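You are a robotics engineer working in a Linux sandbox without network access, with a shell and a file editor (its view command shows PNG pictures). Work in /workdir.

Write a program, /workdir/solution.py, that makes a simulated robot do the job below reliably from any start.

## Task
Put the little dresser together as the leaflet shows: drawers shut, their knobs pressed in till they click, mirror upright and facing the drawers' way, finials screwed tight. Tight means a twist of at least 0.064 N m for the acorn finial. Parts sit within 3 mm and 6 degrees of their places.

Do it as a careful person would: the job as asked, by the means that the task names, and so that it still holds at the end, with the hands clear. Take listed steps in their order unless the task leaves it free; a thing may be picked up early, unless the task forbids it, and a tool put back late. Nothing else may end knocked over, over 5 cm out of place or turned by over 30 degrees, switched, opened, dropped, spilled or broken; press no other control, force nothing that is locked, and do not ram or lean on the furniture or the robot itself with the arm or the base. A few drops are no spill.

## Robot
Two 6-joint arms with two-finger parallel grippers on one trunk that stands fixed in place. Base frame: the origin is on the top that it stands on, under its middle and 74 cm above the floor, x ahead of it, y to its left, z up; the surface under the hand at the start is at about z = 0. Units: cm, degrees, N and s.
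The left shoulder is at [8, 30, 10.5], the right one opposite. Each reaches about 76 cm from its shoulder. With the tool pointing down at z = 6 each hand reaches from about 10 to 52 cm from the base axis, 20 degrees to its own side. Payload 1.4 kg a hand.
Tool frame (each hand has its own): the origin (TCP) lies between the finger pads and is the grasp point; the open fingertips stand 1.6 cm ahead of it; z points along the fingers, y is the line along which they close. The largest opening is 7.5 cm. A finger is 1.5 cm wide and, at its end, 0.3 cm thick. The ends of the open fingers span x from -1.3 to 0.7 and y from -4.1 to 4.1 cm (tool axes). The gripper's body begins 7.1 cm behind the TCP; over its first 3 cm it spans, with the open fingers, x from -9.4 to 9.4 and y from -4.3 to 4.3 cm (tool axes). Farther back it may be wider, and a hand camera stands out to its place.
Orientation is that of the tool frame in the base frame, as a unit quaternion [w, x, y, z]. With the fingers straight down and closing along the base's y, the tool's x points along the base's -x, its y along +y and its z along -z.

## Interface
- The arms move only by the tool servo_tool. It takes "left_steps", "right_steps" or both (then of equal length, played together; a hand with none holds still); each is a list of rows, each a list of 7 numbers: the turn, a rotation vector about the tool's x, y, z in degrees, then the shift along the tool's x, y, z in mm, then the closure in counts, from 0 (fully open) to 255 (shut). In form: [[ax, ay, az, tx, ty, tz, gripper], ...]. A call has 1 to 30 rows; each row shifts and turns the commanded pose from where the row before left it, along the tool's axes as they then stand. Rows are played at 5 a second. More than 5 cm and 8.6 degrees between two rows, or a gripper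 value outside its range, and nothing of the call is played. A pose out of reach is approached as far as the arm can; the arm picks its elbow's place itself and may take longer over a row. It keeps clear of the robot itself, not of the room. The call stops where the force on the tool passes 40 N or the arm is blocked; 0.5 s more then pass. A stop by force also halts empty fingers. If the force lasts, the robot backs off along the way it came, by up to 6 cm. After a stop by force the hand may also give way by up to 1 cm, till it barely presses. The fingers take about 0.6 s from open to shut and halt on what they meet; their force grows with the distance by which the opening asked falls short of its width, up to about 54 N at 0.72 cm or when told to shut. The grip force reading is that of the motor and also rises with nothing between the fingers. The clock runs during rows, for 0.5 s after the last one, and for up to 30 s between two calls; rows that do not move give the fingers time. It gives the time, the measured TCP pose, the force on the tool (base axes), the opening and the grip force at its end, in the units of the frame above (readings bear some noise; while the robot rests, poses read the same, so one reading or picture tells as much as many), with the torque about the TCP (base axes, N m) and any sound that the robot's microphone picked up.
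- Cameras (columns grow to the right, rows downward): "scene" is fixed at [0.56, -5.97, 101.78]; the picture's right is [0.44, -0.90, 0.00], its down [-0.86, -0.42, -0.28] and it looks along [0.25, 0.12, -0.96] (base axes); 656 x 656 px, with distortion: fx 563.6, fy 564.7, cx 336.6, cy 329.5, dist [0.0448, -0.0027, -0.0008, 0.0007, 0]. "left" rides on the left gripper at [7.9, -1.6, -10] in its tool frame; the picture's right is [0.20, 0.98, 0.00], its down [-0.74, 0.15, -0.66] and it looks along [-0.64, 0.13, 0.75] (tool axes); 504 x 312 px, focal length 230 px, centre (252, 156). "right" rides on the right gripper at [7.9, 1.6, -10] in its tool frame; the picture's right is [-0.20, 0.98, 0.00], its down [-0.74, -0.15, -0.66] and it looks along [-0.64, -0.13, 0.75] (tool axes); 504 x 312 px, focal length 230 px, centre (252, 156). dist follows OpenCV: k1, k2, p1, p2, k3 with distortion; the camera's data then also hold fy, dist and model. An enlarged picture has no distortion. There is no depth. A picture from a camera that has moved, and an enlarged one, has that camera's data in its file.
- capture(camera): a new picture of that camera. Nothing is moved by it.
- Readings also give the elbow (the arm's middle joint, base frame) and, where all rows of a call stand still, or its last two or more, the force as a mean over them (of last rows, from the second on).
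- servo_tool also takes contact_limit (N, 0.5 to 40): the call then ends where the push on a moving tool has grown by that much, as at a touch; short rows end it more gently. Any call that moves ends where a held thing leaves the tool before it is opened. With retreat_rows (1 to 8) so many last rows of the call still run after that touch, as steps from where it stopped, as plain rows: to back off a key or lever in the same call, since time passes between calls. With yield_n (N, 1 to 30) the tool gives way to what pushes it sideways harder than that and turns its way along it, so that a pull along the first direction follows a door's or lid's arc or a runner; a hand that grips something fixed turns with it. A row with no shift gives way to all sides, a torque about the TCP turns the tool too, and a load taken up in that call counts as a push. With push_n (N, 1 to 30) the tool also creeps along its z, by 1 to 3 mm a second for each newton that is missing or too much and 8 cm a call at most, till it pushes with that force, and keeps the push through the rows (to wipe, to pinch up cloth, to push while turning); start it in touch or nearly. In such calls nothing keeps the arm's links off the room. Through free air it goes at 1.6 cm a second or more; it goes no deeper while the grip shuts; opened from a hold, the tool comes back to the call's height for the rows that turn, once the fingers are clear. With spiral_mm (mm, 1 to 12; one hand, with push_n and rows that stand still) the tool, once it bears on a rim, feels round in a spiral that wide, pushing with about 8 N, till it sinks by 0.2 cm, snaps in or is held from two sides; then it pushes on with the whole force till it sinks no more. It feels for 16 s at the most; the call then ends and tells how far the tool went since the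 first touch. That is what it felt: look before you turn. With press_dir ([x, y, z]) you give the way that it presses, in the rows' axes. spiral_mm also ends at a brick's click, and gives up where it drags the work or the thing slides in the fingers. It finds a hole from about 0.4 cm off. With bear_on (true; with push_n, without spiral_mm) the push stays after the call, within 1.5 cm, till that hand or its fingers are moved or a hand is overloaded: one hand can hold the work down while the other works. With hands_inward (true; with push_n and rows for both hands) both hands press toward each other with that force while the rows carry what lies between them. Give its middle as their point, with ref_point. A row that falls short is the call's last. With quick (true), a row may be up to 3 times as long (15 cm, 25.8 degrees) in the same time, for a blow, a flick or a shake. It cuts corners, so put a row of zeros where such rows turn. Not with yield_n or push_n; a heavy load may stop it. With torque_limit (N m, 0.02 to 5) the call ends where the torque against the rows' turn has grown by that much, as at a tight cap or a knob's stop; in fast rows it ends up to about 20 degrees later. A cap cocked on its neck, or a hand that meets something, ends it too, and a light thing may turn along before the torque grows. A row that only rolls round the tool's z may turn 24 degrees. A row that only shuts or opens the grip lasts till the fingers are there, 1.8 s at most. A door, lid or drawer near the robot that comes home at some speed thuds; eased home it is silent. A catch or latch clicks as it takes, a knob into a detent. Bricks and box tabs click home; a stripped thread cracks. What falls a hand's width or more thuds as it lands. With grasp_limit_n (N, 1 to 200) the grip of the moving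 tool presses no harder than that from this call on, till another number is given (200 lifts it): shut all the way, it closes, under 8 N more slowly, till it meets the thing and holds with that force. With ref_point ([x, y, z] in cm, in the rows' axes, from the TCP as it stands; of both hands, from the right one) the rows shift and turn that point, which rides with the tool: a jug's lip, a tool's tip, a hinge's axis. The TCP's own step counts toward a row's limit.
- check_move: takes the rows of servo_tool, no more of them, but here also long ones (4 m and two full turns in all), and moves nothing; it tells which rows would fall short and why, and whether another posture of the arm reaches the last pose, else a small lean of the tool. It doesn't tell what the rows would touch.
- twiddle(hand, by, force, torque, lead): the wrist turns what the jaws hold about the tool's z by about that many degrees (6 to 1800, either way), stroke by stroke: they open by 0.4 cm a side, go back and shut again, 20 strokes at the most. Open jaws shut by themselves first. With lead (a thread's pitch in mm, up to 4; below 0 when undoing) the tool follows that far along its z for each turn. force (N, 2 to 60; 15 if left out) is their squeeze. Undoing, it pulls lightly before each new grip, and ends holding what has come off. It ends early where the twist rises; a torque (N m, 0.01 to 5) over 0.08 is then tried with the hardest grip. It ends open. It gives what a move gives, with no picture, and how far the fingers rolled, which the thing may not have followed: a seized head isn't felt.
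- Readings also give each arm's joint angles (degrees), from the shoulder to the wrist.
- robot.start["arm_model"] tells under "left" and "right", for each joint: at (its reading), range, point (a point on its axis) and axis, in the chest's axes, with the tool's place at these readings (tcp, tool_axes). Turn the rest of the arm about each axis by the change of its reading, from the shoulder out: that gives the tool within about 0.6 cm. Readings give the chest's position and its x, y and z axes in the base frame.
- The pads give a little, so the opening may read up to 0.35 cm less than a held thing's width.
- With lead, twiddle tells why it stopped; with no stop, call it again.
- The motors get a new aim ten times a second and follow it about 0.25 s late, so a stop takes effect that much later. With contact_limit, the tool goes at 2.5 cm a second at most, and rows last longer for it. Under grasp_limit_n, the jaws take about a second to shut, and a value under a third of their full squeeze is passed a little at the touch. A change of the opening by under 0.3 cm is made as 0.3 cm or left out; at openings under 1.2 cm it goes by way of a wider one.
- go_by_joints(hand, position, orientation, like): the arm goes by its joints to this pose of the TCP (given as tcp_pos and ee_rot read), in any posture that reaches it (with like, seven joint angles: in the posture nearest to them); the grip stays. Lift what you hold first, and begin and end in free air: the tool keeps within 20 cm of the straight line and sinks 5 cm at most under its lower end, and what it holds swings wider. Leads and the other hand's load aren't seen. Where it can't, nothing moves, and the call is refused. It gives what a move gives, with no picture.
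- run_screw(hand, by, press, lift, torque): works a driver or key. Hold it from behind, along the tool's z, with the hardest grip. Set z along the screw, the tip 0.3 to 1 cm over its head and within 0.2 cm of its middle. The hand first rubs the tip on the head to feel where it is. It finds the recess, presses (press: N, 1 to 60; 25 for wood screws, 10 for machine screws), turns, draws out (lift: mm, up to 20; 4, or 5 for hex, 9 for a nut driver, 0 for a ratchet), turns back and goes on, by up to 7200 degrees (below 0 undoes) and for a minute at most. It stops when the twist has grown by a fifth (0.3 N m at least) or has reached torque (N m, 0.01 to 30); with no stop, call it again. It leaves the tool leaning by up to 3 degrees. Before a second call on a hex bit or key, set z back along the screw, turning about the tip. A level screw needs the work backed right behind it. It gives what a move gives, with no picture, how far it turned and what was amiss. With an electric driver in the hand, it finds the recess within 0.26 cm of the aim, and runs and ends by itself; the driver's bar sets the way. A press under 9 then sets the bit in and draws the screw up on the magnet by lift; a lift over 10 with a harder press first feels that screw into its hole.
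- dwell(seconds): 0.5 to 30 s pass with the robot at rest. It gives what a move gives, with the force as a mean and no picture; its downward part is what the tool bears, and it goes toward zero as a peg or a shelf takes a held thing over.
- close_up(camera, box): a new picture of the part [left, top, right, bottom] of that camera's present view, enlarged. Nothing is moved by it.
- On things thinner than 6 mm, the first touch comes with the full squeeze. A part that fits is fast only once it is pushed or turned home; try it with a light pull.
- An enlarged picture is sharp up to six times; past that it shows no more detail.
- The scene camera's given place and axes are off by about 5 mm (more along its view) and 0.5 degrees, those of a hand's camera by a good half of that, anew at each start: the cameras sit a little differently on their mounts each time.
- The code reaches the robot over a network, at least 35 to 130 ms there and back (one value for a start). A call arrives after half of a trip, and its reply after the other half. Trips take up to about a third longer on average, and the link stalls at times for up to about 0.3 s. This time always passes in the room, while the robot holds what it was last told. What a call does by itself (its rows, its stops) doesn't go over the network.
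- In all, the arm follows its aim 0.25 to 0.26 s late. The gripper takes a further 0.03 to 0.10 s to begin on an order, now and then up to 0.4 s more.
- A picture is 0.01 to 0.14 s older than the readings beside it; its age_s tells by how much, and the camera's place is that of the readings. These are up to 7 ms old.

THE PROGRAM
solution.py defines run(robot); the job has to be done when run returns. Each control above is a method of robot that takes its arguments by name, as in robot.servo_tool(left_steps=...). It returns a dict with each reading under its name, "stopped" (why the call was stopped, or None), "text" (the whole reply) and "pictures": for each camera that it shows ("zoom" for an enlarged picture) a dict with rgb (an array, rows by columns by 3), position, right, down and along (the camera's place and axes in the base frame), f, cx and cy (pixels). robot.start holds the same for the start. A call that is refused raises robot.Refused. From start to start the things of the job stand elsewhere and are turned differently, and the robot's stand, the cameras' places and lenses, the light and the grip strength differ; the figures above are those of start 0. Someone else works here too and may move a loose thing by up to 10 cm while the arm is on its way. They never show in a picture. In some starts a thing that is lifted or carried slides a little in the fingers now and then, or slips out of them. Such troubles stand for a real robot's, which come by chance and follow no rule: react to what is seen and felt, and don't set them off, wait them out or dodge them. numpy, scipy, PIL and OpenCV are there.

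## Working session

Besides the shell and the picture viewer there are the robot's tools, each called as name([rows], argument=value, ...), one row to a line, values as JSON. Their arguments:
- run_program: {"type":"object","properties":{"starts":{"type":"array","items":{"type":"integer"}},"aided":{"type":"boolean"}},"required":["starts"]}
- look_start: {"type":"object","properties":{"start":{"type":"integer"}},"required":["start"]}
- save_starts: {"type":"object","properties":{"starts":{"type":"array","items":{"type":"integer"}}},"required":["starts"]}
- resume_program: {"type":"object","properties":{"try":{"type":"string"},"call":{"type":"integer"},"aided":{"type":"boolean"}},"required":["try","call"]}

Start 0 reads:
t: 0.0
left_tcp_pos: [39.88, 29.29, 11.71]
left_ee_rot: [-0.003, -0.004, 1.0, -0.009]
left_force: [-0.4, -0.5, -0.3]
left_moment: [0.02, -0.01, 0.03]
left_finger_gap: 7.5
left_grasp_force: 0.0
left_joint angles: [0.6, 25.1, 0.0, 75.7, 79.5, 89.0, 1.0]
left_elbow: [19.19, 29.9, 34.41]
right_tcp_pos: [39.82, -29.54, 12.49]
right_ee_rot: [-0.003, -0.008, 1.0, 0.008]
right_force: [-0.3, -0.8, 0.4]
right_moment: [0.03, 0.01, -0.02]
right_finger_gap: 7.5
right_grasp_force: 0.1
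right_joint angles: [0.4, 25.2, 0.0, 73.8, 81.4, 89.1, -0.6]
right_elbow: [19.2, -29.9, 34.41]
chest position: [-0.01, -0.0, 10.49]
chest axes: [[1.0, 0.0, 0.0], [0.0, 1.0, 0.0], [0.0, 0.0, 1.0]]
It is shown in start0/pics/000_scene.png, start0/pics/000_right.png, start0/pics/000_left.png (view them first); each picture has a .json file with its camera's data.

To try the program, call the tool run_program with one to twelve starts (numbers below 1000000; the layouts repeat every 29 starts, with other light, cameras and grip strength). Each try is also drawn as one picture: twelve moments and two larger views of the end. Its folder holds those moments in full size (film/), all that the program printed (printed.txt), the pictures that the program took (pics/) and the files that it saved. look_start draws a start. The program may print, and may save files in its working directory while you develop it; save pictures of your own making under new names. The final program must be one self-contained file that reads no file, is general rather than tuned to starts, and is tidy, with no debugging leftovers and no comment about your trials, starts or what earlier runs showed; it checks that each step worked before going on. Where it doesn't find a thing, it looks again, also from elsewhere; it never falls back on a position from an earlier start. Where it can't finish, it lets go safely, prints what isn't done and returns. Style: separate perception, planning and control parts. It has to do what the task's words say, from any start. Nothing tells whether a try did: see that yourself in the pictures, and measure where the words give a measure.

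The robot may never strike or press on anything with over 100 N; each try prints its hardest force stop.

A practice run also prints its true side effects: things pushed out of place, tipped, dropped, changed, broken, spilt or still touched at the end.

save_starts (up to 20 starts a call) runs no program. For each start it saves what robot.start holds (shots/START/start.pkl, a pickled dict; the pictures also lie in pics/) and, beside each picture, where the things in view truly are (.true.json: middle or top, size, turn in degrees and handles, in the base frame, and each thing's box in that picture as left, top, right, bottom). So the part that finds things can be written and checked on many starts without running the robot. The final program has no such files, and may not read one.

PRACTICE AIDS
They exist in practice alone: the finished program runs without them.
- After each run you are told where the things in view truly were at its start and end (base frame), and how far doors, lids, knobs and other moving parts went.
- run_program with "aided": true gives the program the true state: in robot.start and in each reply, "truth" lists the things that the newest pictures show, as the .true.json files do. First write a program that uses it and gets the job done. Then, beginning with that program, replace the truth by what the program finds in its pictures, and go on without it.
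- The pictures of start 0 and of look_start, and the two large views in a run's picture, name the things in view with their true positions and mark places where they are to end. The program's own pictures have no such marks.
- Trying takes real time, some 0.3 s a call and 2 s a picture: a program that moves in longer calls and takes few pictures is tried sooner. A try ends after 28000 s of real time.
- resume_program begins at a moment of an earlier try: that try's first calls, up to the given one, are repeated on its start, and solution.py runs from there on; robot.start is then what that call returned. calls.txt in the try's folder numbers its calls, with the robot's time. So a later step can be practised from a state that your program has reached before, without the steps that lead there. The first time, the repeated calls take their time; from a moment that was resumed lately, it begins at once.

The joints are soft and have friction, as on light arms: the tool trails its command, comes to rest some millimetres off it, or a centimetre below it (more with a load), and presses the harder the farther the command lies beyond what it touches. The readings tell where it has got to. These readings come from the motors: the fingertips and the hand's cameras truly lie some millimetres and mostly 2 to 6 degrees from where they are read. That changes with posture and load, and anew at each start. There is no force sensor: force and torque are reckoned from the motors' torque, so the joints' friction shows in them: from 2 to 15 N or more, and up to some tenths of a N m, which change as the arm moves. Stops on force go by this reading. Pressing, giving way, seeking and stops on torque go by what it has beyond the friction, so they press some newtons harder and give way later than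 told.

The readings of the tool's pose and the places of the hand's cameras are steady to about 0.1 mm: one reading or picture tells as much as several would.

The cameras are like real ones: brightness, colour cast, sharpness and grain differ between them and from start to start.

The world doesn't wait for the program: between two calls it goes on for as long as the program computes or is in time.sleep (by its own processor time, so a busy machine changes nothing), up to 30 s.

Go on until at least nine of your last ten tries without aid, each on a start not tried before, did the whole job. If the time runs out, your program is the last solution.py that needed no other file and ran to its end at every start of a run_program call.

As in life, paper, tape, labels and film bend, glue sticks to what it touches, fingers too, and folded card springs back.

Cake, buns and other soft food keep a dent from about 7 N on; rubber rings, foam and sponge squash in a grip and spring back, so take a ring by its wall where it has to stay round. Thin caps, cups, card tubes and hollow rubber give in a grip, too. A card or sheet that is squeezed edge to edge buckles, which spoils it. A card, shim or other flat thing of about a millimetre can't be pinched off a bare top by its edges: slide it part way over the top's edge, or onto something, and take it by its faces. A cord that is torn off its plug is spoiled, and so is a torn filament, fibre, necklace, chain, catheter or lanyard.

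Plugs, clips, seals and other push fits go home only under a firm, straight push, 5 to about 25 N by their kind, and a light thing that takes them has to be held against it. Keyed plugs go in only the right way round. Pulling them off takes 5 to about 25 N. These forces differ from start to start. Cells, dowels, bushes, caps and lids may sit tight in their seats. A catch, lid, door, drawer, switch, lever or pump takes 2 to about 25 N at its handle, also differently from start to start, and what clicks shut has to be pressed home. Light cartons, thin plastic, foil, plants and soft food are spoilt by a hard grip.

```bash
cd /workdir; ls -laR . | head -50; cat start0/pics/*.json; nproc; free -g; python3 -V
```

```text
.:
total 16
drwxr-xr-x  4 agent agent 4096 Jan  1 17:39 .
drwxr-xr-x 22 root  root  4096 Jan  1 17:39 ..
drwxr-xr-x  2 agent agent 4096 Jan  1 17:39 pics
drwxr-xr-x  3 agent agent 4096 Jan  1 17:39 start0

./pics:
total 8
drwxr-xr-x 2 agent agent 4096 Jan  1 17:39 .
drwxr-xr-x 4 agent agent 4096 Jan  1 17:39 ..

./start0:
total 12
drwxr-xr-x 3 agent agent 4096 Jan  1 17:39 .
drwxr-xr-x 4 agent agent 4096 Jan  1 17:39 ..
drwxr-xr-x 2 agent agent 4096 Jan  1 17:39 pics

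./start0/pics:
total 1008
drwxr-xr-x 2 agent agent   4096 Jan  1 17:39 .
drwxr-xr-x 3 agent agent   4096 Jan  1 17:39 ..
-rw-r--r-- 1 agent agent    194 Jan  1  1970 000_left.json
-rw-r--r-- 1 agent agent 214129 Jan  1  1970 000_left.png
-rw-r--r-- 1 agent agent    195 Jan  1  1970 000_right.json
-rw-r--r-- 1 agent agent 227767 Jan  1  1970 000_right.png
-rw-r--r-- 1 agent agent    273 Jan  1  1970 000_scene.json
-rw-r--r-- 1 agent agent 564955 Jan  1  1970 000_scene.png
{"position": [32.05, 27.75, 21.71], "right": [-0.2105, 0.9775, -0.0153], "down": [0.7409, 0.1698, 0.6498], "along": [0.6377, 0.1255, -0.76], "f": 229.8, "cx": 252.0, "cy": 156.0, "age_s": 0.112}{"position": [31.9, -28.23, 22.51], "right": [0.1861, 0.9824, 0.0147], "down": [0.7462, -0.151, 0.6484], "along": [0.6392, -0.1097, -0.7612], "f": 229.8, "cx": 252.0, "cy": 156.0, "age_s": 0.097}{"position": [0.56, -5.97, 101.78], "right": [0.4425, -0.8968, 0.0], "down": [-0.8602, -0.4245, -0.2826], "along": [0.2534, 0.125, -0.9592], "f": 563.6, "cx": 336.6, "cy": 329.5, "fy": 564.7, "dist": [0.0448, -0.0027, -0.0008, 0.0007, 0], "model": "radial", "age_s": 0.114}2
               total        used        free      shared  buff/cache   available
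Mem:               3           0           3           0           0           3
Swap:              0           0           0
Python 3.13.15
```

View /workdir/start0/pics/000_scene.png

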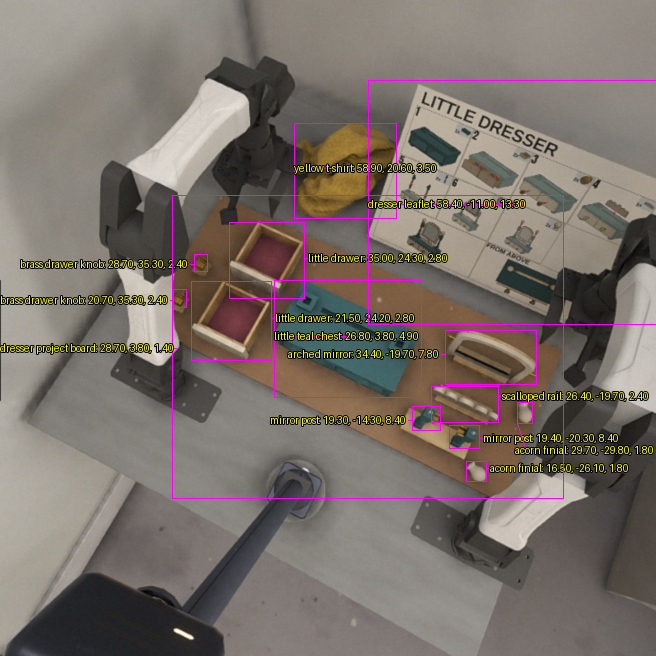

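View /workdir/start0/pics/000_right.png

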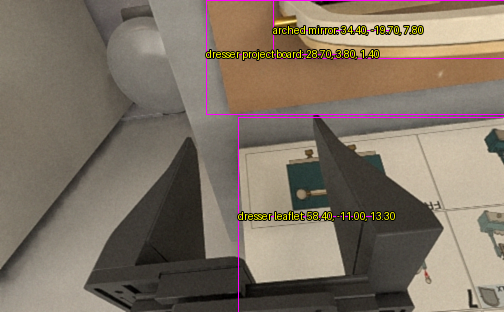

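View /workdir/start0/pics/000_left.png

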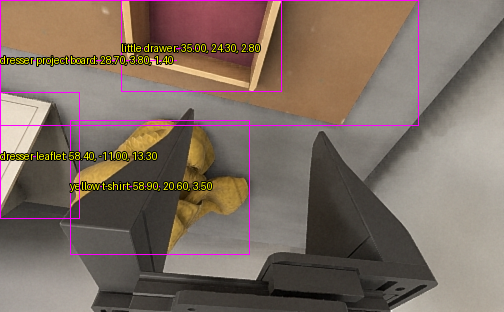

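save_starts(starts=[0,1,2,3,4,5,6,7,8,9,10,11,12,13,14,15,16,17,18,19])

```text
shots/0: start.pkl, pics/000_scene.true.json, pics/000_right.true.json, pics/000_left.true.json
shots/1: start.pkl, pics/000_scene.true.json, pics/000_right.true.json, pics/000_left.true.json
shots/2: start.pkl, pics/000_scene.true.json, pics/000_right.true.json, pics/000_left.true.json
shots/3: start.pkl, pics/000_scene.true.json, pics/000_right.true.json, pics/000_left.true.json
shots/4: start.pkl, pics/000_scene.true.json, pics/000_right.true.json, pics/000_left.true.json
shots/5: start.pkl, pics/000_scene.true.json, pics/000_right.true.json, pics/000_left.true.json
shots/6: start.pkl, pics/000_scene.true.json, pics/000_right.true.json, pics/000_left.true.json
shots/7: start.pkl, pics/000_scene.true.json, pics/000_right.true.json, pics/000_left.true.json
shots/8: start.pkl, pics/000_scene.true.json, pics/000_right.true.json, pics/000_left.true.json
shots/9: start.pkl, pics/000_scene.true.json, pics/000_right.true.json, pics/000_left.true.json
shots/10: start.pkl, pics/000_scene.true.json, pics/000_right.true.json, pics/000_left.true.json
shots/11: start.pkl, pics/000_scene.true.json, pics/000_right.true.json, pics/000_left.true.json
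shots/12: start.pkl, pics/000_scene.true.json, pics/000_right.true.json, pics/000_left.true.json
shots/13: start.pkl, pics/000_scene.true.json, pics/000_right.true.json, pics/000_left.true.json
shots/14: start.pkl, pics/000_scene.true.json, pics/000_right.true.json, pics/000_left.true.json
shots/15: start.pkl, pics/000_scene.true.json, pics/000_right.true.json, pics/000_left.true.json
shots/16: start.pkl, pics/000_scene.true.json, pics/000_right.true.json, pics/000_left.true.json
shots/17: start.pkl, pics/000_scene.true.json, pics/000_right.true.json, pics/000_left.true.json
shots/18: start.pkl, pics/000_scene.true.json, pics/000_right.true.json, pics/000_left.true.json
shots/19: start.pkl, pics/000_scene.true.json, pics/000_right.true.json, pics/000_left.true.json
```

look_start(start=1)

```text
t: 0.0
left_tcp_pos: [39.75, 29.32, 12.03]
left_ee_rot: [-0.005, -0.003, 1.0, -0.007]
left_force: [-0.6, 0.1, 0.5]
left_moment: [-0.02, 0.02, -0.02]
left_finger_gap: 7.5
left_grasp_force: 0.1
left_joint angles: [0.6, 25.2, 0.0, 74.9, 80.5, 89.2, 0.9]
left_elbow: [19.2, 29.9, 34.4]
right_tcp_pos: [39.53, -29.36, 12.72]
right_ee_rot: [-0.013, 0.002, 1.0, 0.005]
right_force: [0.9, 0.9, 0.3]
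right_moment: [0.01, 0.02, -0.05]
right_finger_gap: 7.5
right_grasp_force: 0.0
right_joint angles: [0.7, 25.6, 0.0, 72.8, 83.0, 89.3, 0.8]
right_elbow: [19.4, -29.81, 34.31]
chest position: [-0.0, -0.0, 10.5]
chest axes: [[1.0, 0.0, 0.0], [0.0, 1.0, 0.0], [0.0, 0.0, 1.0]]
pictures: runs/002_start1/pics/000_scene.png, runs/002_start1/pics/000_right.png, runs/002_start1/pics/000_left.png
```

```bash
cd /workdir; cat shots/0/pics/000_scene.true.json; echo; python3 -c "
import pickle
d=pickle.load(open('shots/0/start.pkl','rb'))
for k,v in d.items():
    if k=='pictures':
        for c,p in v.items(): print(c,{a:(b if a!='rgb' else b.shape) for a,b in p.items()})
    else: print(k,v)
"; ls shots/0/pics; pip list 2>/dev/null; which gcc g++ cc
```

```text
{"time_s": 0.0, "things": [{"name": "little teal chest", "centre": [26.8, 3.8, 4.9], "size": [22.8, 11.3, 8.6], "yaw": -90.0, "tilt": 0, "foot_top_z": [0.6, 9.2], "box": [274, 280, 421, 397]}, {"name": "little drawer", "centre": [21.5, 24.2, 2.8], "size": [10.4, 4.6, 10.6], "yaw": -90.0, "tilt": 88, "foot_top_z": [0.3, 5.2], "box": [191, 281, 271, 360]}, {"name": "little drawer", "centre": [35.0, 24.3, 2.8], "size": [10.4, 4.6, 10.6], "yaw": -90.0, "tilt": 88, "foot_top_z": [0.3, 5.2], "box": [229, 222, 304, 298]}, {"name": "scalloped rail", "centre": [26.4, -19.7, 2.4], "size": [12.0, 0.8, 3.5], "yaw": -90.0, "tilt": 0, "foot_top_z": [0.6, 4.1], "box": [431, 386, 498, 422]}, {"name": "mirror post", "centre": [19.3, -14.3, 8.4], "size": [2.6, 1.6, 15.5], "yaw": -90.0, "tilt": 0, "foot_top_z": [0.6, 16.1], "box": [412, 406, 440, 430]}, {"name": "mirror post", "centre": [19.4, -20.3, 8.4], "size": [2.6, 1.6, 15.5], "yaw": 90.0, "tilt": 0, "foot_top_z": [0.6, 16.1], "box": [449, 425, 479, 448]}, {"name": "arched mirror", "centre":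 [34.4, -19.7, 7.8], "size": [15.8, 1.2, 14.4], "yaw": -90.0, "tilt": 0, "foot_top_z": [0.6, 15.0], "box": [445, 330, 536, 384]}, {"name": "brass drawer knob", "centre": [20.7, 35.3, 2.4], "size": [2.0, 2.0, 3.2], "yaw": -90.0, "tilt": 90, "foot_top_z": [1.4, 3.4], "box": [173, 289, 186, 307]}, {"name": "brass drawer knob", "centre": [28.7, 35.3, 2.4], "size": [2.0, 2.0, 3.2], "yaw": -90.0, "tilt": 90, "foot_top_z": [1.4, 3.4], "box": [194, 254, 207, 271]}, {"name": "acorn finial", "centre": [16.5, -26.1, 1.8], "size": [2.4, 2.4, 3.4], "yaw": 158.0, "tilt": 90, "foot_top_z": [0.4, 3.2], "box": [466, 461, 486, 481]}, {"name": "acorn finial", "centre": [29.7, -29.8, 1.8], "size": [2.4, 2.4, 3.4], "yaw": 124.0, "tilt": 90, "foot_top_z": [0.4, 3.2], "box": [517, 402, 532, 423]}, {"name": "yellow t-shirt", "centre": [58.9, 20.6, 3.5], "corners": [[47.4, 23.6, 0.3], [64.0, 12.0, 5.9], [68.6, 20.4, 3.1], [57.1, 32.9, 0.5]], "top_z": 10.3, "own_corners": [[61.3, 14.6, 0.1], [56.6, 19.7, 0.1], [60.0, 31.2, 0.1], [62.8, 23.0, 0.1]], "lies_open": 0.17, "neck": [61.0, 22.2, 7.7], "box": [294, 123, 396, 218]}, {"name": "dresser leaflet", "centre": [58.4, -11.0, 13.3], "size": [42.0, 19.3, 26.5], "yaw": -90.0, "tilt": 0, "foot_top_z": [0.0, 26.5], "box": [368, 80, 677, 324]}, {"name": "dresser project board", "centre": [28.7, 3.8, 1.4], "size": [72.0, 30.0, 2.8], "yaw": -90.0, "tilt": 0, "foot_top_z": [0.0, 2.8], "box": [172, 195, 563, 498]}]}
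stopped None
text t: 0.0
left_tcp_pos: [39.88, 29.29, 11.71]
left_ee_rot: [-0.003, -0.004, 1.0, -0.009]
left_force: [-0.4, -0.5, -0.3]
left_moment: [0.02, -0.01, 0.03]
left_finger_gap: 7.5
left_grasp_force: 0.0
left_joint angles: [0.6, 25.1, 0.0, 75.7, 79.5, 89.0, 1.0]
left_elbow: [19.19, 29.9, 34.41]
right_tcp_pos: [39.82, -29.54, 12.49]
right_ee_rot: [-0.003, -0.008, 1.0, 0.008]
right_force: [-0.3, -0.8, 0.4]
right_moment: [0.03, 0.01, -0.02]
right_finger_gap: 7.5
right_grasp_force: 0.1
right_joint angles: [0.4, 25.2, 0.0, 73.8, 81.4, 89.1, -0.6]
right_elbow: [19.2, -29.9, 34.41]
chest position: [-0.01, -0.0, 10.49]
chest axes: [[1.0, 0.0, 0.0], [0.0, 1.0, 0.0], [0.0, 0.0, 1.0]]
t 0.0
left_tcp_pos [39.88, 29.29, 11.71]
left_ee_rot [-0.003, -0.004, 1.0, -0.009]
left_force [-0.4, -0.5, -0.3]
left_moment [0.02, -0.01, 0.03]
left_finger_gap 7.5
left_grasp_force 0.0
left_joint angles [0.6, 25.1, 0.0, 75.7, 79.5, 89.0, 1.0]
left_elbow [19.19, 29.9, 34.41]
right_tcp_pos [39.82, -29.54, 12.49]
right_ee_rot [-0.003, -0.008, 1.0, 0.008]
right_force [-0.3, -0.8, 0.4]
right_moment [0.03, 0.01, -0.02]
right_finger_gap 7.5
right_grasp_force 0.1
right_joint angles [0.4, 25.2, 0.0, 73.8, 81.4, 89.1, -0.6]
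right_elbow [19.2, -29.9, 34.41]
chest position [-0.01, -0.0, 10.49]
chest axes [[1.0, 0.0, 0.0], [0.0, 1.0, 0.0], [0.0, 0.0, 1.0]]
scene {'position': array([  0.56,  -5.97, 101.78]), 'right': array([ 0.4425, -0.8968,  0.    ]), 'down': array([-0.8602, -0.4245, -0.2826]), 'along': array([ 0.2534,  0.125 , -0.9592]), 'f': 563.6, 'cx': 336.6, 'cy': 329.5, 'fy': 564.7, 'dist': array([ 0.0448, -0.0027, -0.0008,  0.0007,  0.    ]), 'model': 'radial', 'age_s': 0.114, 'rgb': (656, 656, 3)}
right {'position': array([ 31.9 , -28.23,  22.51]), 'right': array([0.1861, 0.9824, 0.0147]), 'down': array([ 0.7462, -0.151 ,  0.6484]), 'along': array([ 0.6392, -0.1097, -0.7612]), 'f': 229.8, 'cx': 252.0, 'cy': 156.0, 'age_s': 0.097, 'rgb': (312, 504, 3)}
left {'position': array([32.05, 27.75, 21.71]), 'right': array([-0.2105,  0.9775, -0.0153]), 'down': array([0.7409, 0.1698, 0.6498]), 'along': array([ 0.6377,  0.1255, -0.76  ]), 'f': 229.8, 'cx': 252.0, 'cy': 156.0, 'age_s': 0.112, 'rgb': (312, 504, 3)}
arm_model {'left': {'at': [0.61, 25.1, 0.0, 75.69, 79.48, 89.04, 0.99], 'range': [[-148.0, 173.0], [-88.0, 118.0], [0.0, 0.0], [2.0, 175.0], [-88.0, 88.0], [2.0, 178.0], [-118.0, 118.0]], 'point': [[6.0, 30.0, -4.09], [8.0, 29.98, 0.0], [8.0, 29.98, 0.0], [19.2, 29.86, 23.91], [44.39, 29.59, 25.22], [48.3, 29.55, 17.8], [44.33, 29.53, 14.29]], 'axis': [[0.0, 0.0, -1.0], [0.0106, 0.9999, 0.0], [0.0, 0.0, 0.0], [0.0106, 0.9999, 0.0], [0.0106, 0.9999, 0.0], [0.9999, -0.0106, -0.0047], [0.0049, 0.0167, 0.9998]], 'slides': [False, False, False, False, False, False, False], 'tcp': [39.87, 29.29, 1.21], 'tool_axes': [[-1.0, -0.0066, 0.005], [-0.0067, 0.9998, -0.0167], [-0.0049, -0.0167, -0.9998]]}, 'right': {'at': [0.37, 25.22, 0.0, 73.77, 81.41, 89.07, -0.58], 'range': [[-148.0, 173.0], [-88.0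, 118.0], [0.0, 0.0], [2.0, 175.0], [-88.0, 88.0], [2.0, 178.0], [-118.0, 118.0]], 'point': [[6.0, -30.0, -4.09], [8.0, -29.98, 0.0], [8.0, -29.98, 0.0], [19.25, -29.91, 23.89], [44.38, -29.75, 25.98], [48.28, -29.73, 18.56], [44.31, -29.7, 15.06]], 'axis': [[0.0, 0.0, 1.0], [-0.0065, 1.0, 0.0], [0.0, 0.0, 0.0], [-0.0065, 1.0, 0.0], [-0.0065, 1.0, 0.0], [-1.0, -0.0065, 0.007], [-0.0071, 0.0161, -0.9998]], 'slides': [False, False, False, False, False, False, False], 'tcp': [39.82, -29.56, 1.99], 'tool_axes': [[-0.9998, -0.0165, 0.0069], [-0.0164, 0.9997, 0.0162], [-0.0071, 0.0161, -0.9998]]}}
000_left.json
000_left.png
000_left.true.json
000_right.json
000_right.png
000_right.true.json
000_scene.json
000_scene.png
000_scene.true.jsonwhich: no gcc in (/usr/local/sbin:/usr/local/bin:/usr/sbin:/usr/bin:/sbin:/bin)
which: no g++ in (/usr/local/sbin:/usr/local/bin:/usr/sbin:/usr/bin:/sbin:/bin)
which: no cc in (/usr/local/sbin:/usr/local/bin:/usr/sbin:/usr/bin:/sbin:/bin)
```

View /workdir/runs/002_start1/pics/000_scene.png

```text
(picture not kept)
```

```bash
cd /workdir; python3 -c "
import json
for s in range(20):
    d=json.load(open(f'shots/{s}/pics/000_scene.true.json'))
    print('--',s)
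    for t in d['things']:
        print('  ',t['name'],t['centre'],t.get('size'),t.get('yaw'),t.get('tilt'), {k:v for k,v in t.items() if k not in ('name','centre','size','yaw','tilt','box','foot_top_z','corners','own_corners','neck','top_z','lies_open')})
" | head -330; python3 -c "
import numpy, scipy, cv2, PIL; print(numpy.__version__, scipy.__version__, cv2.__version__, PIL.__version__)
import importlib
for m in ['matplotlib','sklearn','skimage','torch','numba','mujoco']:
    try: importlib.import_module(m); print(m,'ok')
    except Exception as e: print(m,'no')
"
```

```text
-- 0
   little teal chest [26.8, 3.8, 4.9] [22.8, 11.3, 8.6] -90.0 0 {}
   little drawer [21.5, 24.2, 2.8] [10.4, 4.6, 10.6] -90.0 88 {}
   little drawer [35.0, 24.3, 2.8] [10.4, 4.6, 10.6] -90.0 88 {}
   scalloped rail [26.4, -19.7, 2.4] [12.0, 0.8, 3.5] -90.0 0 {}
   mirror post [19.3, -14.3, 8.4] [2.6, 1.6, 15.5] -90.0 0 {}
   mirror post [19.4, -20.3, 8.4] [2.6, 1.6, 15.5] 90.0 0 {}
   arched mirror [34.4, -19.7, 7.8] [15.8, 1.2, 14.4] -90.0 0 {}
   brass drawer knob [20.7, 35.3, 2.4] [2.0, 2.0, 3.2] -90.0 90 {}
   brass drawer knob [28.7, 35.3, 2.4] [2.0, 2.0, 3.2] -90.0 90 {}
   acorn finial [16.5, -26.1, 1.8] [2.4, 2.4, 3.4] 158.0 90 {}
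   acorn finial [29.7, -29.8, 1.8] [2.4, 2.4, 3.4] 124.0 90 {}
   yellow t-shirt [58.9, 20.6, 3.5] None None None {}
   dresser leaflet [58.4, -11.0, 13.3] [42.0, 19.3, 26.5] -90.0 0 {}
   dresser project board [28.7, 3.8, 1.4] [72.0, 30.0, 2.8] -90.0 0 {}
-- 1
   little teal chest [27.3, 4.7, 4.9] [22.8, 11.3, 8.6] -117.0 0 {}
   little drawer [23.7, 24.6, 2.8] [10.4, 4.6, 10.6] -90.0 88 {}
   little drawer [37.2, 24.5, 2.8] [10.4, 4.6, 10.6] -90.0 88 {}
   scalloped rail [27.9, -19.4, 2.4] [12.0, 0.8, 3.5] -90.0 0 {}
   mirror post [21.0, -13.8, 8.4] [2.6, 1.6, 15.5] -90.0 0 {}
   mirror post [20.9, -19.8, 8.4] [2.6, 1.6, 15.5] 90.0 0 {}
   arched mirror [35.9, -19.4, 7.8] [15.8, 1.2, 14.4] -90.0 0 {}
   brass drawer knob [23.2, 35.7, 2.4] [2.0, 2.0, 3.2] -90.0 90 {}
   brass drawer knob [31.2, 35.6, 2.4] [2.0, 2.0, 3.2] -90.0 90 {}
   acorn finial [15.8, -25.8, 1.8] [2.4, 2.4, 3.4] 169.0 90 {}
   acorn finial [24.4, -21.4, 1.8] [2.4, 2.4, 3.4] 123.0 90 {}
   yellow t-shirt [58.9, 20.6, 3.5] None None None {}
   dresser leaflet [59.1, -9.8, 13.3] [42.0, 19.3, 26.5] -89.0 0 {}
   dresser project board [30.6, 4.1, 1.4] [72.0, 30.0, 2.8] -90.0 0 {}
-- 2
   little teal chest [28.9, -2.8, 4.9] [22.8, 11.3, 8.6] -177.0 0 {}
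   little drawer [22.9, 23.0, 2.8] [10.4, 4.6, 10.6] -90.0 88 {}
   little drawer [36.4, 23.0, 2.8] [10.4, 4.6, 10.6] -90.0 88 {}
   scalloped rail [27.5, -21.0, 2.4] [12.0, 0.8, 3.5] -90.0 0 {}
   mirror post [20.5, -15.5, 8.4] [2.6, 1.6, 15.5] -90.0 0 {}
   mirror post [20.5, -21.5, 8.4] [2.6, 1.6, 15.5] 90.0 0 {}
   arched mirror [35.5, -21.0, 7.8] [15.8, 1.2, 14.4] -90.0 0 {}
   brass drawer knob [22.3, 34.1, 2.4] [2.0, 2.0, 3.2] -90.0 90 {}
   brass drawer knob [30.3, 34.1, 2.4] [2.0, 2.0, 3.2] -90.0 90 {}
   acorn finial [17.0, -25.3, 1.8] [2.4, 2.4, 3.4] -67.0 90 {}
   acorn finial [30.5, -20.1, 1.8] [2.4, 2.4, 3.4] 165.0 90 {}
   yellow t-shirt [58.9, 20.6, 3.5] None None None {}
   dresser leaflet [59.3, -10.2, 13.3] [42.0, 19.3, 26.5] -89.0 0 {}
   dresser project board [30.0, 2.5, 1.4] [72.0, 30.0, 2.8] -90.0 0 {}
-- 3
   little teal chest [34.1, 4.4, 4.9] [22.8, 11.3, 8.6] 170.0 0 {}
   little drawer [28.0, 21.2, 2.8] [10.4, 4.6, 10.6] -89.0 88 {}
   little drawer [41.5, 21.5, 2.8] [10.4, 4.6, 10.6] -89.0 88 {}
   scalloped rail [33.4, -22.7, 2.4] [12.0, 0.8, 3.5] -89.0 0 {}
   mirror post [26.3, -17.3, 8.4] [2.6, 1.6, 15.5] -89.0 0 {}
   mirror post [26.3, -22.5, 8.3] [2.6, 1.6, 15.5] 91.0 7 {}
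   arched mirror [41.4, -22.5, 7.8] [15.8, 1.2, 14.4] -89.0 0 {}
   brass drawer knob [27.2, 32.2, 2.4] [2.0, 2.0, 3.2] -89.0 90 {}
   brass drawer knob [35.2, 32.3, 2.4] [2.0, 2.0, 3.2] -89.0 90 {}
   acorn finial [23.6, -29.0, 1.8] [2.4, 2.4, 3.4] 20.0 90 {}
   acorn finial [20.6, -37.9, 1.2] [2.4, 2.4, 3.4] -124.0 90 {}
   yellow t-shirt [63.9, 15.6, 3.5] None None None {}
   dresser project board [35.4, 0.9, 1.4] [72.0, 30.0, 2.8] -89.0 0 {}
   dresser leaflet [64.1, -16.9, 13.3] [42.0, 19.3, 26.5] -91.0 0 {}
-- 4
   little teal chest [31.2, 11.9, 4.9] [22.8, 11.3, 8.6] 180.0 0 {}
   little drawer [23.8, 26.9, 2.8] [10.4, 4.6, 10.6] -91.0 88 {}
   little drawer [37.3, 26.6, 2.8] [10.4, 4.6, 10.6] -91.0 88 {}
   scalloped rail [27.4, -17.2, 2.4] [12.0, 0.8, 3.5] -91.0 0 {}
   mirror post [20.5, -11.6, 8.4] [2.6, 1.6, 15.5] -91.0 0 {}
   mirror post [20.4, -17.6, 8.4] [2.6, 1.6, 15.5] 89.0 0 {}
   arched mirror [35.4, -17.4, 7.8] [15.8, 1.2, 14.4] -91.0 0 {}
   brass drawer knob [23.4, 37.9, 2.4] [2.0, 2.0, 3.2] -91.0 90 {}
   brass drawer knob [31.4, 37.8, 2.4] [2.0, 2.0, 3.2] -91.0 90 {}
   acorn finial [16.3, -20.8, 1.8] [2.4, 2.4, 3.4] 59.0 90 {}
   acorn finial [19.2, -34.2, 1.2] [2.4, 2.4, 3.4] -41.0 90 {}
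   yellow t-shirt [58.9, 20.6, 3.5] None None None {}
   dresser leaflet [58.7, -13.6, 13.3] [42.0, 19.3, 26.5] -90.0 0 {}
   dresser project board [30.4, 6.2, 1.4] [72.0, 30.0, 2.8] -91.0 0 {}
-- 5
   little teal chest [31.2, 1.8, 4.9] [22.8, 11.3, 8.6] -84.0 0 {}
   little drawer [28.0, 20.3, 2.8] [10.4, 4.6, 10.6] -92.0 88 {}
   little drawer [41.5, 19.9, 2.8] [10.4, 4.6, 10.6] -92.0 88 {}
   scalloped rail [31.3, -23.7, 2.4] [12.0, 0.8, 3.5] -92.0 0 {}
   mirror post [24.4, -18.1, 8.4] [2.6, 1.6, 15.5] -92.0 0 {}
   mirror post [23.4, -23.6, 8.3] [2.6, 1.6, 15.5] 88.0 8 {}
   arched mirror [39.3, -24.0, 7.8] [15.8, 1.2, 14.4] -92.0 0 {}
   brass drawer knob [27.8, 31.4, 2.4] [2.0, 2.0, 3.2] -92.0 90 {}
   brass drawer knob [35.7, 31.2, 2.4] [2.0, 2.0, 3.2] -92.0 90 {}
   acorn finial [17.8, -29.3, 1.3] [2.4, 2.4, 3.4] -119.0 98 {}
   acorn finial [30.7, -37.2, 1.3] [2.4, 2.4, 3.4] -106.0 97 {}
   yellow t-shirt [63.9, 15.6, 3.5] None None None {}
   dresser project board [34.5, -0.4, 1.4] [72.0, 30.0, 2.8] -92.0 0 {}
   dresser leaflet [63.0, -14.7, 13.3] [42.0, 19.3, 26.5] -89.0 0 {}
   armchair leaflet [49.5, -26.6, -21.2] [42.0, 19.3, 26.5] 0.0 0 {}
-- 6
   little teal chest [31.1, 4.0, 4.9] [22.8, 11.3, 8.6] 142.0 0 {}
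   little drawer [22.9, 26.0, 2.8] [10.4, 4.6, 10.6] -90.0 88 {}
   little drawer [36.4, 26.0, 2.8] [10.4, 4.6, 10.6] -90.0 88 {}
   scalloped rail [27.5, -18.0, 2.4] [12.0, 0.8, 3.5] -90.0 0 {}
   mirror post [20.5, -12.5, 8.4] [2.6, 1.6, 15.5] -90.0 0 {}
   mirror post [20.5, -18.5, 8.4] [2.6, 1.6, 15.5] 90.0 0 {}
   arched mirror [35.5, -18.0, 7.8] [15.8, 1.2, 14.4] -90.0 0 {}
   brass drawer knob [22.3, 37.0, 2.4] [2.0, 2.0, 3.2] -90.0 90 {}
   brass drawer knob [30.3, 37.0, 2.4] [2.0, 2.0, 3.2] -90.0 90 {}
   acorn finial [13.6, -23.3, 1.2] [2.4, 2.4, 3.4] -158.0 90 {}
   acorn finial [27.0, -32.9, 1.2] [2.4, 2.4, 3.4] -87.0 90 {}
   yellow t-shirt [58.9, 20.6, 3.5] None None None {}
   dresser leaflet [59.5, -14.4, 13.3] [42.0, 19.3, 26.5] -90.0 0 {}
   dresser project board [30.0, 5.5, 1.4] [72.0, 30.0, 2.8] -90.0 0 {}
-- 7
   little teal chest [26.4, 2.3, 4.9] [22.8, 11.3, 8.6] 90.0 0 {}
   little drawer [22.9, 26.0, 2.8] [10.4, 4.6, 10.6] -90.0 88 {}
   little drawer [36.4, 26.0, 2.8] [10.4, 4.6, 10.6] -90.0 88 {}
   scalloped rail [27.5, -18.0, 2.4] [12.0, 0.8, 3.5] -90.0 0 {}
   mirror post [20.5, -12.5, 8.4] [2.6, 1.6, 15.5] -90.0 0 {}
   mirror post [20.5, -18.5, 8.4] [2.6, 1.6, 15.5] 90.0 0 {}
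   arched mirror [35.5, -18.0, 7.8] [15.8, 1.2, 14.4] -90.0 0 {}
   brass drawer knob [22.3, 37.0, 2.4] [2.0, 2.0, 3.2] -90.0 90 {}
   brass drawer knob [30.3, 37.0, 2.4] [2.0, 2.0, 3.2] -90.0 90 {}
   acorn finial [12.6, -18.4, 1.2] [2.4, 2.4, 3.4] -35.0 90 {}
   acorn finial [28.7, -33.7, 1.2] [2.4, 2.4, 3.4] -53.0 90 {}
   yellow t-shirt [58.9, 20.6, 3.5] None None None {}
   dresser leaflet [57.6, -10.6, 13.3] [42.0, 19.3, 26.5] -89.0 0 {}
   dresser project board [30.0, 5.5, 1.4] [72.0, 30.0, 2.8] -90.0 0 {}
   armchair leaflet [44.5, -21.6, -21.2] [42.0, 19.3, 26.5] 0.0 0 {}
   doll armchair [14.0, -21.5, -21.8] [20.0, 16.0, 25.4] -90.0 0 {}
-- 8
   little teal chest [26.1, 4.6, 4.9] [22.8, 11.3, 8.6] 178.0 0 {}
   little drawer [22.9, 26.0, 2.8] [10.4, 4.6, 10.6] -90.0 88 {}
   little drawer [36.4, 26.0, 2.8] [10.4, 4.6, 10.6] -90.0 88 {}
   scalloped rail [27.5, -18.0, 2.4] [12.0, 0.8, 3.5] -90.0 0 {}
   mirror post [20.5, -12.5, 8.4] [2.6, 1.6, 15.5] -90.0 0 {}
   mirror post [20.5, -18.5, 8.4] [2.6, 1.6, 15.5] 90.0 0 {}
   arched mirror [35.5, -18.0, 7.8] [15.8, 1.2, 14.4] -90.0 0 {}
   brass drawer knob [22.3, 37.0, 2.4] [2.0, 2.0, 3.2] -90.0 90 {}
   brass drawer knob [30.3, 37.0, 2.4] [2.0, 2.0, 3.2] -90.0 90 {}
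   acorn finial [11.9, -18.6, 1.2] [2.4, 2.4, 3.4] -174.0 90 {}
   acorn finial [27.2, -30.8, 1.7] [2.4, 2.4, 3.4] -103.0 58 {}
   yellow t-shirt [58.9, 20.6, 3.5] None None None {}
   dresser leaflet [57.6, -11.8, 13.3] [42.0, 19.3, 26.5] -88.0 0 {}
   dresser project board [30.0, 5.5, 1.4] [72.0, 30.0, 2.8] -90.0 0 {}
-- 9
   little teal chest [32.8, 7.7, 4.9] [22.8, 11.3, 8.6] 179.0 0 {}
   little drawer [26.7, 25.9, 2.8] [10.4, 4.6, 10.6] -93.0 88 {}
   little drawer [40.2, 25.1, 2.8] [10.4, 4.6, 10.6] -93.0 88 {}
   scalloped rail [28.7, -18.3, 2.4] [12.0, 0.8, 3.5] -93.0 0 {}
   mirror post [22.0, -12.4, 8.4] [2.6, 1.6, 15.5] -93.0 0 {}
   mirror post [21.6, -18.4, 8.4] [2.6, 1.6, 15.5] 87.0 0 {}
   arched mirror [36.6, -18.8, 7.8] [15.8, 1.2, 14.4] -93.0 0 {}
   brass drawer knob [26.7, 36.9, 2.4] [2.0, 2.0, 3.2] -93.0 90 {}
   brass drawer knob [34.7, 36.5, 2.4] [2.0, 2.0, 3.2] -93.0 90 {}
   acorn finial [21.8, -23.7, 1.8] [2.4, 2.4, 3.4] 170.0 90 {}
   acorn finial [31.4, -8.1, 1.8] [2.4, 2.4, 3.4] 115.0 90 {}
   yellow t-shirt [63.9, 20.6, 3.5] None None None {}
   dresser leaflet [62.5, -12.5, 13.3] [42.0, 19.3, 26.5] -93.0 0 {}
   dresser project board [32.5, 5.0, 1.4] [72.0, 30.0, 2.8] -93.0 0 {}
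-- 10
   little teal chest [31.5, -0.4, 4.9] [22.8, 11.3, 8.6] 152.0 0 {}
   little drawer [25.0, 21.7, 2.8] [10.4, 4.6, 10.6] -91.0 88 {}
   little drawer [38.5, 21.5, 2.8] [10.4, 4.6, 10.6] -91.0 88 {}
   scalloped rail [28.9, -22.4, 2.4] [12.0, 0.8, 3.5] -91.0 0 {}
   mirror post [22.0, -16.8, 8.4] [2.6, 1.6, 15.5] -91.0 0 {}
   mirror post [21.9, -22.8, 8.4] [2.6, 1.6, 15.5] 89.0 0 {}
   arched mirror [36.9, -22.5, 7.8] [15.8, 1.2, 14.4] -91.0 0 {}
   brass drawer knob [24.5, 32.7, 2.4] [2.0, 2.0, 3.2] -91.0 90 {}
   brass drawer knob [32.5, 32.6, 2.4] [2.0, 2.0, 3.2] -91.0 90 {}
   acorn finial [20.3, -30.8, 2.3] [2.4, 2.4, 3.4] 89.0 0 {}
   acorn finial [24.4, -39.0, 1.2] [2.4, 2.4, 3.4] -95.0 90 {}
   dresser leaflet [59.5, -18.8, 13.3] [42.0, 19.3, 26.5] -93.0 0 {}
   yellow t-shirt [63.9, 15.6, 3.5] None None None {}
   dresser project board [31.8, 1.1, 1.4] [72.0, 30.0, 2.8] -91.0 0 {}
   armchair leaflet [49.5, -26.6, -21.2] [42.0, 19.3, 26.5] 0.0 0 {}
   doll armchair [19.0, -26.5, -21.8] [20.0, 16.0, 25.4] -90.0 0 {}
-- 11
   little teal chest [31.7, 1.9, 4.9] [22.8, 11.3, 8.6] -85.0 0 {}
   little drawer [24.8, 21.9, 2.8] [10.4, 4.6, 10.6] -85.0 88 {}
   little drawer [38.2, 23.0, 2.8] [10.4, 4.6, 10.6] -85.0 88 {}
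   scalloped rail [33.0, -21.6, 2.4] [12.0, 0.8, 3.5] -85.0 0 {}
   mirror post [25.6, -16.7, 8.4] [2.6, 1.6, 15.5] -85.0 0 {}
   mirror post [26.7, -21.7, 8.3] [2.6, 1.6, 15.5] 95.0 9 {}
   arched mirror [41.0, -20.9, 7.8] [15.8, 1.2, 14.4] -85.0 0 {}
   brass drawer knob [23.2, 32.9, 2.4] [2.0, 2.0, 3.2] -85.0 90 {}
   brass drawer knob [31.2, 33.5, 2.4] [2.0, 2.0, 3.2] -85.0 90 {}
   acorn finial [21.8, -22.6, 1.8] [2.4, 2.4, 3.4] 131.0 90 {}
   acorn finial [35.1, -37.5, 1.2] [2.4, 2.4, 3.4] -5.0 90 {}
   yellow t-shirt [63.9, 15.6, 3.5] None None None {}
   dresser project board [33.5, 2.1, 1.4] [72.0, 30.0, 2.8] -85.0 0 {}
   dresser leaflet [63.0, -19.0, 13.3] [42.0, 19.3, 26.5] -90.0 0 {}
-- 12
   little teal chest [26.4, 3.4, 4.9] [22.8, 11.3, 8.6] 88.0 0 {}
   little drawer [23.3, 22.8, 2.8] [10.4, 4.6, 10.6] -91.0 88 {}
   little drawer [36.8, 22.5, 2.8] [10.4, 4.6, 10.6] -91.0 88 {}
   scalloped rail [27.0, -21.3, 2.4] [12.0, 0.8, 3.5] -91.0 0 {}
   mirror post [20.1, -15.7, 8.4] [2.6, 1.6, 15.5] -91.0 0 {}
   mirror post [20.0, -21.7, 8.4] [2.6, 1.6, 15.5] 89.0 0 {}
   arched mirror [35.0, -21.5, 7.8] [15.8, 1.2, 14.4] -91.0 0 {}
   brass drawer knob [22.9, 33.8, 2.4] [2.0, 2.0, 3.2] -91.0 90 {}
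   brass drawer knob [30.9, 33.7, 2.4] [2.0, 2.0, 3.2] -91.0 90 {}
   acorn finial [14.3, -27.8, 1.7] [2.4, 2.4, 3.4] -151.0 57 {}
   acorn finial [23.5, -24.2, 1.8] [2.4, 2.4, 3.4] -158.0 90 {}
   yellow t-shirt [58.9, 20.6, 3.5] None None None {}
   dresser leaflet [58.6, -12.2, 13.3] [42.0, 19.3, 26.5] -89.0 0 {}
   dresser project board [30.0, 2.1, 1.4] [72.0, 30.0, 2.8] -91.0 0 {}
-- 13
   little teal chest [30.6, 7.6, 4.9] [22.8, 11.3, 8.6] -144.0 0 {}
   little drawer [23.9, 26.7, 2.8] [10.4, 4.6, 10.6] -91.0 88 {}
   little drawer [37.4, 26.5, 2.8] [10.4, 4.6, 10.6] -91.0 88 {}
   scalloped rail [28.0, -17.4, 2.4] [12.0, 0.8, 3.5] -91.0 0 {}
   mirror post [21.1, -11.8, 8.4] [2.6, 1.6, 15.5] -91.0 0 {}
   mirror post [21.0, -17.8, 8.4] [2.6, 1.6, 15.5] 89.0 0 {}
   arched mirror [36.0, -17.5, 7.8] [15.8, 1.2, 14.4] -91.0 0 {}
   brass drawer knob [23.4, 37.7, 2.4] [2.0, 2.0, 3.2] -91.0 90 {}
   brass drawer knob [31.4, 37.6, 2.4] [2.0, 2.0, 3.2] -91.0 90 {}
   acorn finial [13.7, -21.2, 1.2] [2.4, 2.4, 3.4] -34.0 90 {}
   acorn finial [23.9, -32.9, 1.2] [2.4, 2.4, 3.4] -109.0 90 {}
   yellow t-shirt [58.9, 20.6, 3.5] None None None {}
   dresser leaflet [57.4, -10.7, 13.3] [42.0, 19.3, 26.5] -90.0 0 {}
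   dresser project board [30.7, 6.1, 1.4] [72.0, 30.0, 2.8] -91.0 0 {}
-- 14
   little teal chest [26.4, 10.9, 4.9] [22.8, 11.3, 8.6] -168.0 0 {}
   little drawer [22.9, 26.0, 2.8] [10.4, 4.6, 10.6] -90.0 88 {}
   little drawer [36.4, 26.0, 2.8] [10.4, 4.6, 10.6] -90.0 88 {}
   scalloped rail [27.5, -18.0, 2.4] [12.0, 0.8, 3.5] -90.0 0 {}
   mirror post [20.5, -12.5, 8.4] [2.6, 1.6, 15.5] -90.0 0 {}
   mirror post [20.5, -18.5, 8.4] [2.6, 1.6, 15.5] 90.0 0 {}
   arched mirror [35.5, -18.0, 7.8] [15.8, 1.2, 14.4] -90.0 0 {}
   brass drawer knob [22.3, 37.0, 2.4] [2.0, 2.0, 3.2] -90.0 90 {}
   brass drawer knob [30.3, 37.0, 2.4] [2.0, 2.0, 3.2] -90.0 90 {}
   acorn finial [11.7, -28.8, 1.2] [2.4, 2.4, 3.4] 162.0 90 {}
   acorn finial [30.8, -7.2, 1.8] [2.4, 2.4, 3.4] 72.0 90 {}
   yellow t-shirt [58.9, 20.6, 3.5] None None None {}
   dresser leaflet [59.5, -13.1, 13.3] [42.0, 19.3, 26.5] -89.0 0 {}
   dresser project board [30.0, 5.5, 1.4] [72.0, 30.0, 2.8] -90.0 0 {}
-- 15
   little teal chest [27.8, 0.0, 4.9] [22.8, 11.3, 8.6] 166.0 0 {}
   little drawer [22.1, 26.1, 2.8] [10.4, 4.6, 10.6] -89.0 88 {}
   little drawer [35.6, 26.4, 2.8] [10.4, 4.6, 10.6] -89.0 88 {}
   scalloped rail [27.4, -17.8, 2.4] [12.0, 0.8, 3.5] -89.0 0 {}
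   mirror post [20.3, -12.4, 8.4] [2.6, 1.6, 15.5] -89.0 0 {}
   mirror post [20.4, -18.4, 8.4] [2.6, 1.6, 15.5] 91.0 0 {}
   arched mirror [35.4, -17.6, 7.8] [15.8, 1.2, 14.4] -89.0 0 {}
   brass drawer knob [21.3, 37.2, 2.4] [2.0, 2.0, 3.2] -89.0 90 {}
   acorn finial [18.2, -24.1, 1.8] [2.4, 2.4, 3.4] -114.0 90 {}
   acorn finial [29.8, -33.1, 1.2] [2.4, 2.4, 3.4] -112.0 90 {}
   yellow t-shirt [58.9, 20.6, 3.5] None None None {}
   dresser leaflet [58.0, -13.9, 13.3] [42.0, 19.3, 26.5] -90.0 0 {}
   dresser project board [29.5, 5.8, 1.4] [72.0, 30.0, 2.8] -89.0 0 {}
-- 16
   little teal chest [28.2, 5.5, 4.9] [22.8, 11.3, 8.6] -90.0 0 {}
   little drawer [22.9, 26.0, 2.8] [10.4, 4.6, 10.6] -90.0 88 {}
   little drawer [36.4, 26.0, 2.8] [10.4, 4.6, 10.6] -90.0 88 {}
   scalloped rail [27.5, -18.0, 2.4] [12.0, 0.8, 3.5] -90.0 0 {}
   mirror post [20.5, -12.5, 8.4] [2.6, 1.6, 15.5] -90.0 0 {}
   mirror post [20.5, -18.5, 8.4] [2.6, 1.6, 15.5] 90.0 0 {}
   arched mirror [35.5, -18.0, 7.8] [15.8, 1.2, 14.4] -90.0 0 {}
   brass drawer knob [22.3, 37.0, 2.4] [2.0, 2.0, 3.2] -90.0 90 {}
   brass drawer knob [30.3, 37.0, 2.4] [2.0, 2.0, 3.2] -90.0 90 {}
   acorn finial [15.1, -27.5, 1.7] [2.4, 2.4, 3.4] -176.0 58 {}
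   yellow t-shirt [58.9, 20.6, 3.5] None None None {}
   dresser leaflet [57.9, -13.0, 13.3] [42.0, 19.3, 26.5] -93.0 0 {}
   dresser project board [30.0, 5.5, 1.4] [72.0, 30.0, 2.8] -90.0 0 {}
-- 17
   little teal chest [27.0, 1.1, 4.9] [22.8, 11.3, 8.6] -18.0 0 {}
   little drawer [23.7, 19.3, 2.8] [10.4, 4.6, 10.6] -91.0 88 {}
   little drawer [37.2, 19.1, 2.8] [10.4, 4.6, 10.6] -91.0 88 {}
   scalloped rail [27.7, -24.8, 2.4] [12.0, 0.8, 3.5] -91.0 0 {}
   mirror post [20.8, -19.2, 8.4] [2.6, 1.6, 15.5] -91.0 0 {}
   arched mirror [35.7, -24.9, 7.8] [15.8, 1.2, 14.4] -91.0 0 {}
   brass drawer knob [23.2, 30.3, 2.4] [2.0, 2.0, 3.2] -91.0 90 {}
   brass drawer knob [31.2, 30.2, 2.4] [2.0, 2.0, 3.2] -91.0 90 {}
   acorn finial [12.6, -21.1, 1.2] [2.4, 2.4, 3.4] 139.0 90 {}
   acorn finial [29.4, -13.1, 1.8] [2.4, 2.4, 3.4] -109.0 90 {}
   dresser leaflet [57.6, -18.3, 13.3] [42.0, 19.3, 26.5] -90.0 0 {}
   yellow t-shirt [58.9, 15.6, 3.5] None None None {}
   dresser project board [30.5, -1.3, 1.4] [72.0, 30.0, 2.8] -91.0 0 {}
-- 18
   little teal chest [25.9, 3.3, 4.9] [22.8, 11.3, 8.6] -147.0 0 {}
   little drawer [22.9, 26.0, 2.8] [10.4, 4.6, 10.6] -90.0 88 {}
   little drawer [36.4, 26.0, 2.8] [10.4, 4.6, 10.6] -90.0 88 {}
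   scalloped rail [27.5, -18.0, 2.4] [12.0, 0.8, 3.5] -90.0 0 {}
   mirror post [20.5, -12.5, 8.4] [2.6, 1.6, 15.5] -90.0 0 {}
   mirror post [20.5, -18.5, 8.4] [2.6, 1.6, 15.5] 90.0 0 {}
   arched mirror [35.5, -18.0, 7.8] [15.8, 1.2, 14.4] -90.0 0 {}
   brass drawer knob [22.3, 37.0, 2.4] [2.0, 2.0, 3.2] -90.0 90 {}
   brass drawer knob [30.3, 37.0, 2.4] [2.0, 2.0, 3.2] -90.0 90 {}
   acorn finial [20.9, -23.2, 1.8] [2.4, 2.4, 3.4] -110.0 90 {}
   acorn finial [23.5, -32.5, 1.2] [2.4, 2.4, 3.4] -63.0 90 {}
   yellow t-shirt [58.9, 20.6, 3.5] None None None {}
   dresser leaflet [58.4, -12.8, 13.3] [42.0, 19.3, 26.5] -88.0 0 {}
   dresser project board [30.0, 5.5, 1.4] [72.0, 30.0, 2.8] -90.0 0 {}
-- 19
   little teal chest [34.2, -0.5, 4.9] [22.8, 11.3, 8.6] 173.0 0 {}
   little drawer [27.5, 19.5, 2.8] [10.4, 4.6, 10.6] -93.0 88 {}
   little drawer [41.0, 18.9, 2.8] [10.4, 4.6, 10.6] -93.0 88 {}
   scalloped rail [30.0, -24.7, 2.4] [12.0, 0.8, 3.5] -93.0 0 {}
   mirror post [23.3, -18.8, 8.4] [2.6, 1.6, 15.5] -93.0 0 {}
   mirror post [23.0, -24.8, 8.4] [2.6, 1.6, 15.5] 87.0 0 {}
   arched mirror [38.0, -25.0, 7.8] [15.8, 1.2, 14.4] -93.0 0 {}
   brass drawer knob [35.4, 30.2, 2.4] [2.0, 2.0, 3.2] -93.0 90 {}
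   acorn finial [19.4, -31.0, 1.8] [2.4, 2.4, 3.4] -37.0 90 {}
   acorn finial [31.6, -15.5, 1.8] [2.4, 2.4, 3.4] 123.0 90 {}
   dresser leaflet [63.0, -19.0, 13.3] [42.0, 19.3, 26.5] -90.0 0 {}
   top rail [24.8, -26.5, -8.5] [20.0, 2.0, 4.0] -90.0 0 {}
   yellow t-shirt [63.9, 15.6, 3.5] None None None {}
   dresser project board [33.6, -1.3, 1.4] [72.0, 30.0, 2.8] -93.0 0 {}
   spindle [24.8, -31.3, -16.7] [1.3, 1.3, 14.6] 90.0 0 {}
   split spindle [24.8, -28.1, -16.7] [1.3, 1.3, 14.6] 90.0 0 {}
2.3.5 1.16.1 4.12.0 12.3.0
matplotlib no
sklearn no
skimage no
torch no
numba no
mujoco ok
```

```bash
cd /workdir; cat > solution.py <<'EOF'
import numpy as np
from PIL import Image
def run(robot):
    r = robot.servo_tool(right_steps=[[0,0,0,30,-20,-20,0]]*5, left_steps=[[0,0,0,0,20,-20,0]]*5)
    print(r['text'])
    print(r.keys(), r['pictures'].keys())
    r = robot.capture(camera='scene')
    print(r['text'])
    for box in ([370,80,656,366],[390,80,530,220],[500,120,640,260],[370,170,510,310],[480,210,620,350],[170,210,310,350],[280,270,420,410],[400,320,560,480],[165,240,235,310],[400,380,500,480]):
        r = robot.close_up(camera='scene', box=box)
        print(r['text'], {k:(v if k!='rgb' else v.shape) for k,v in r['pictures']['zoom'].items()})
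EOF
```

```text
(no output)
```

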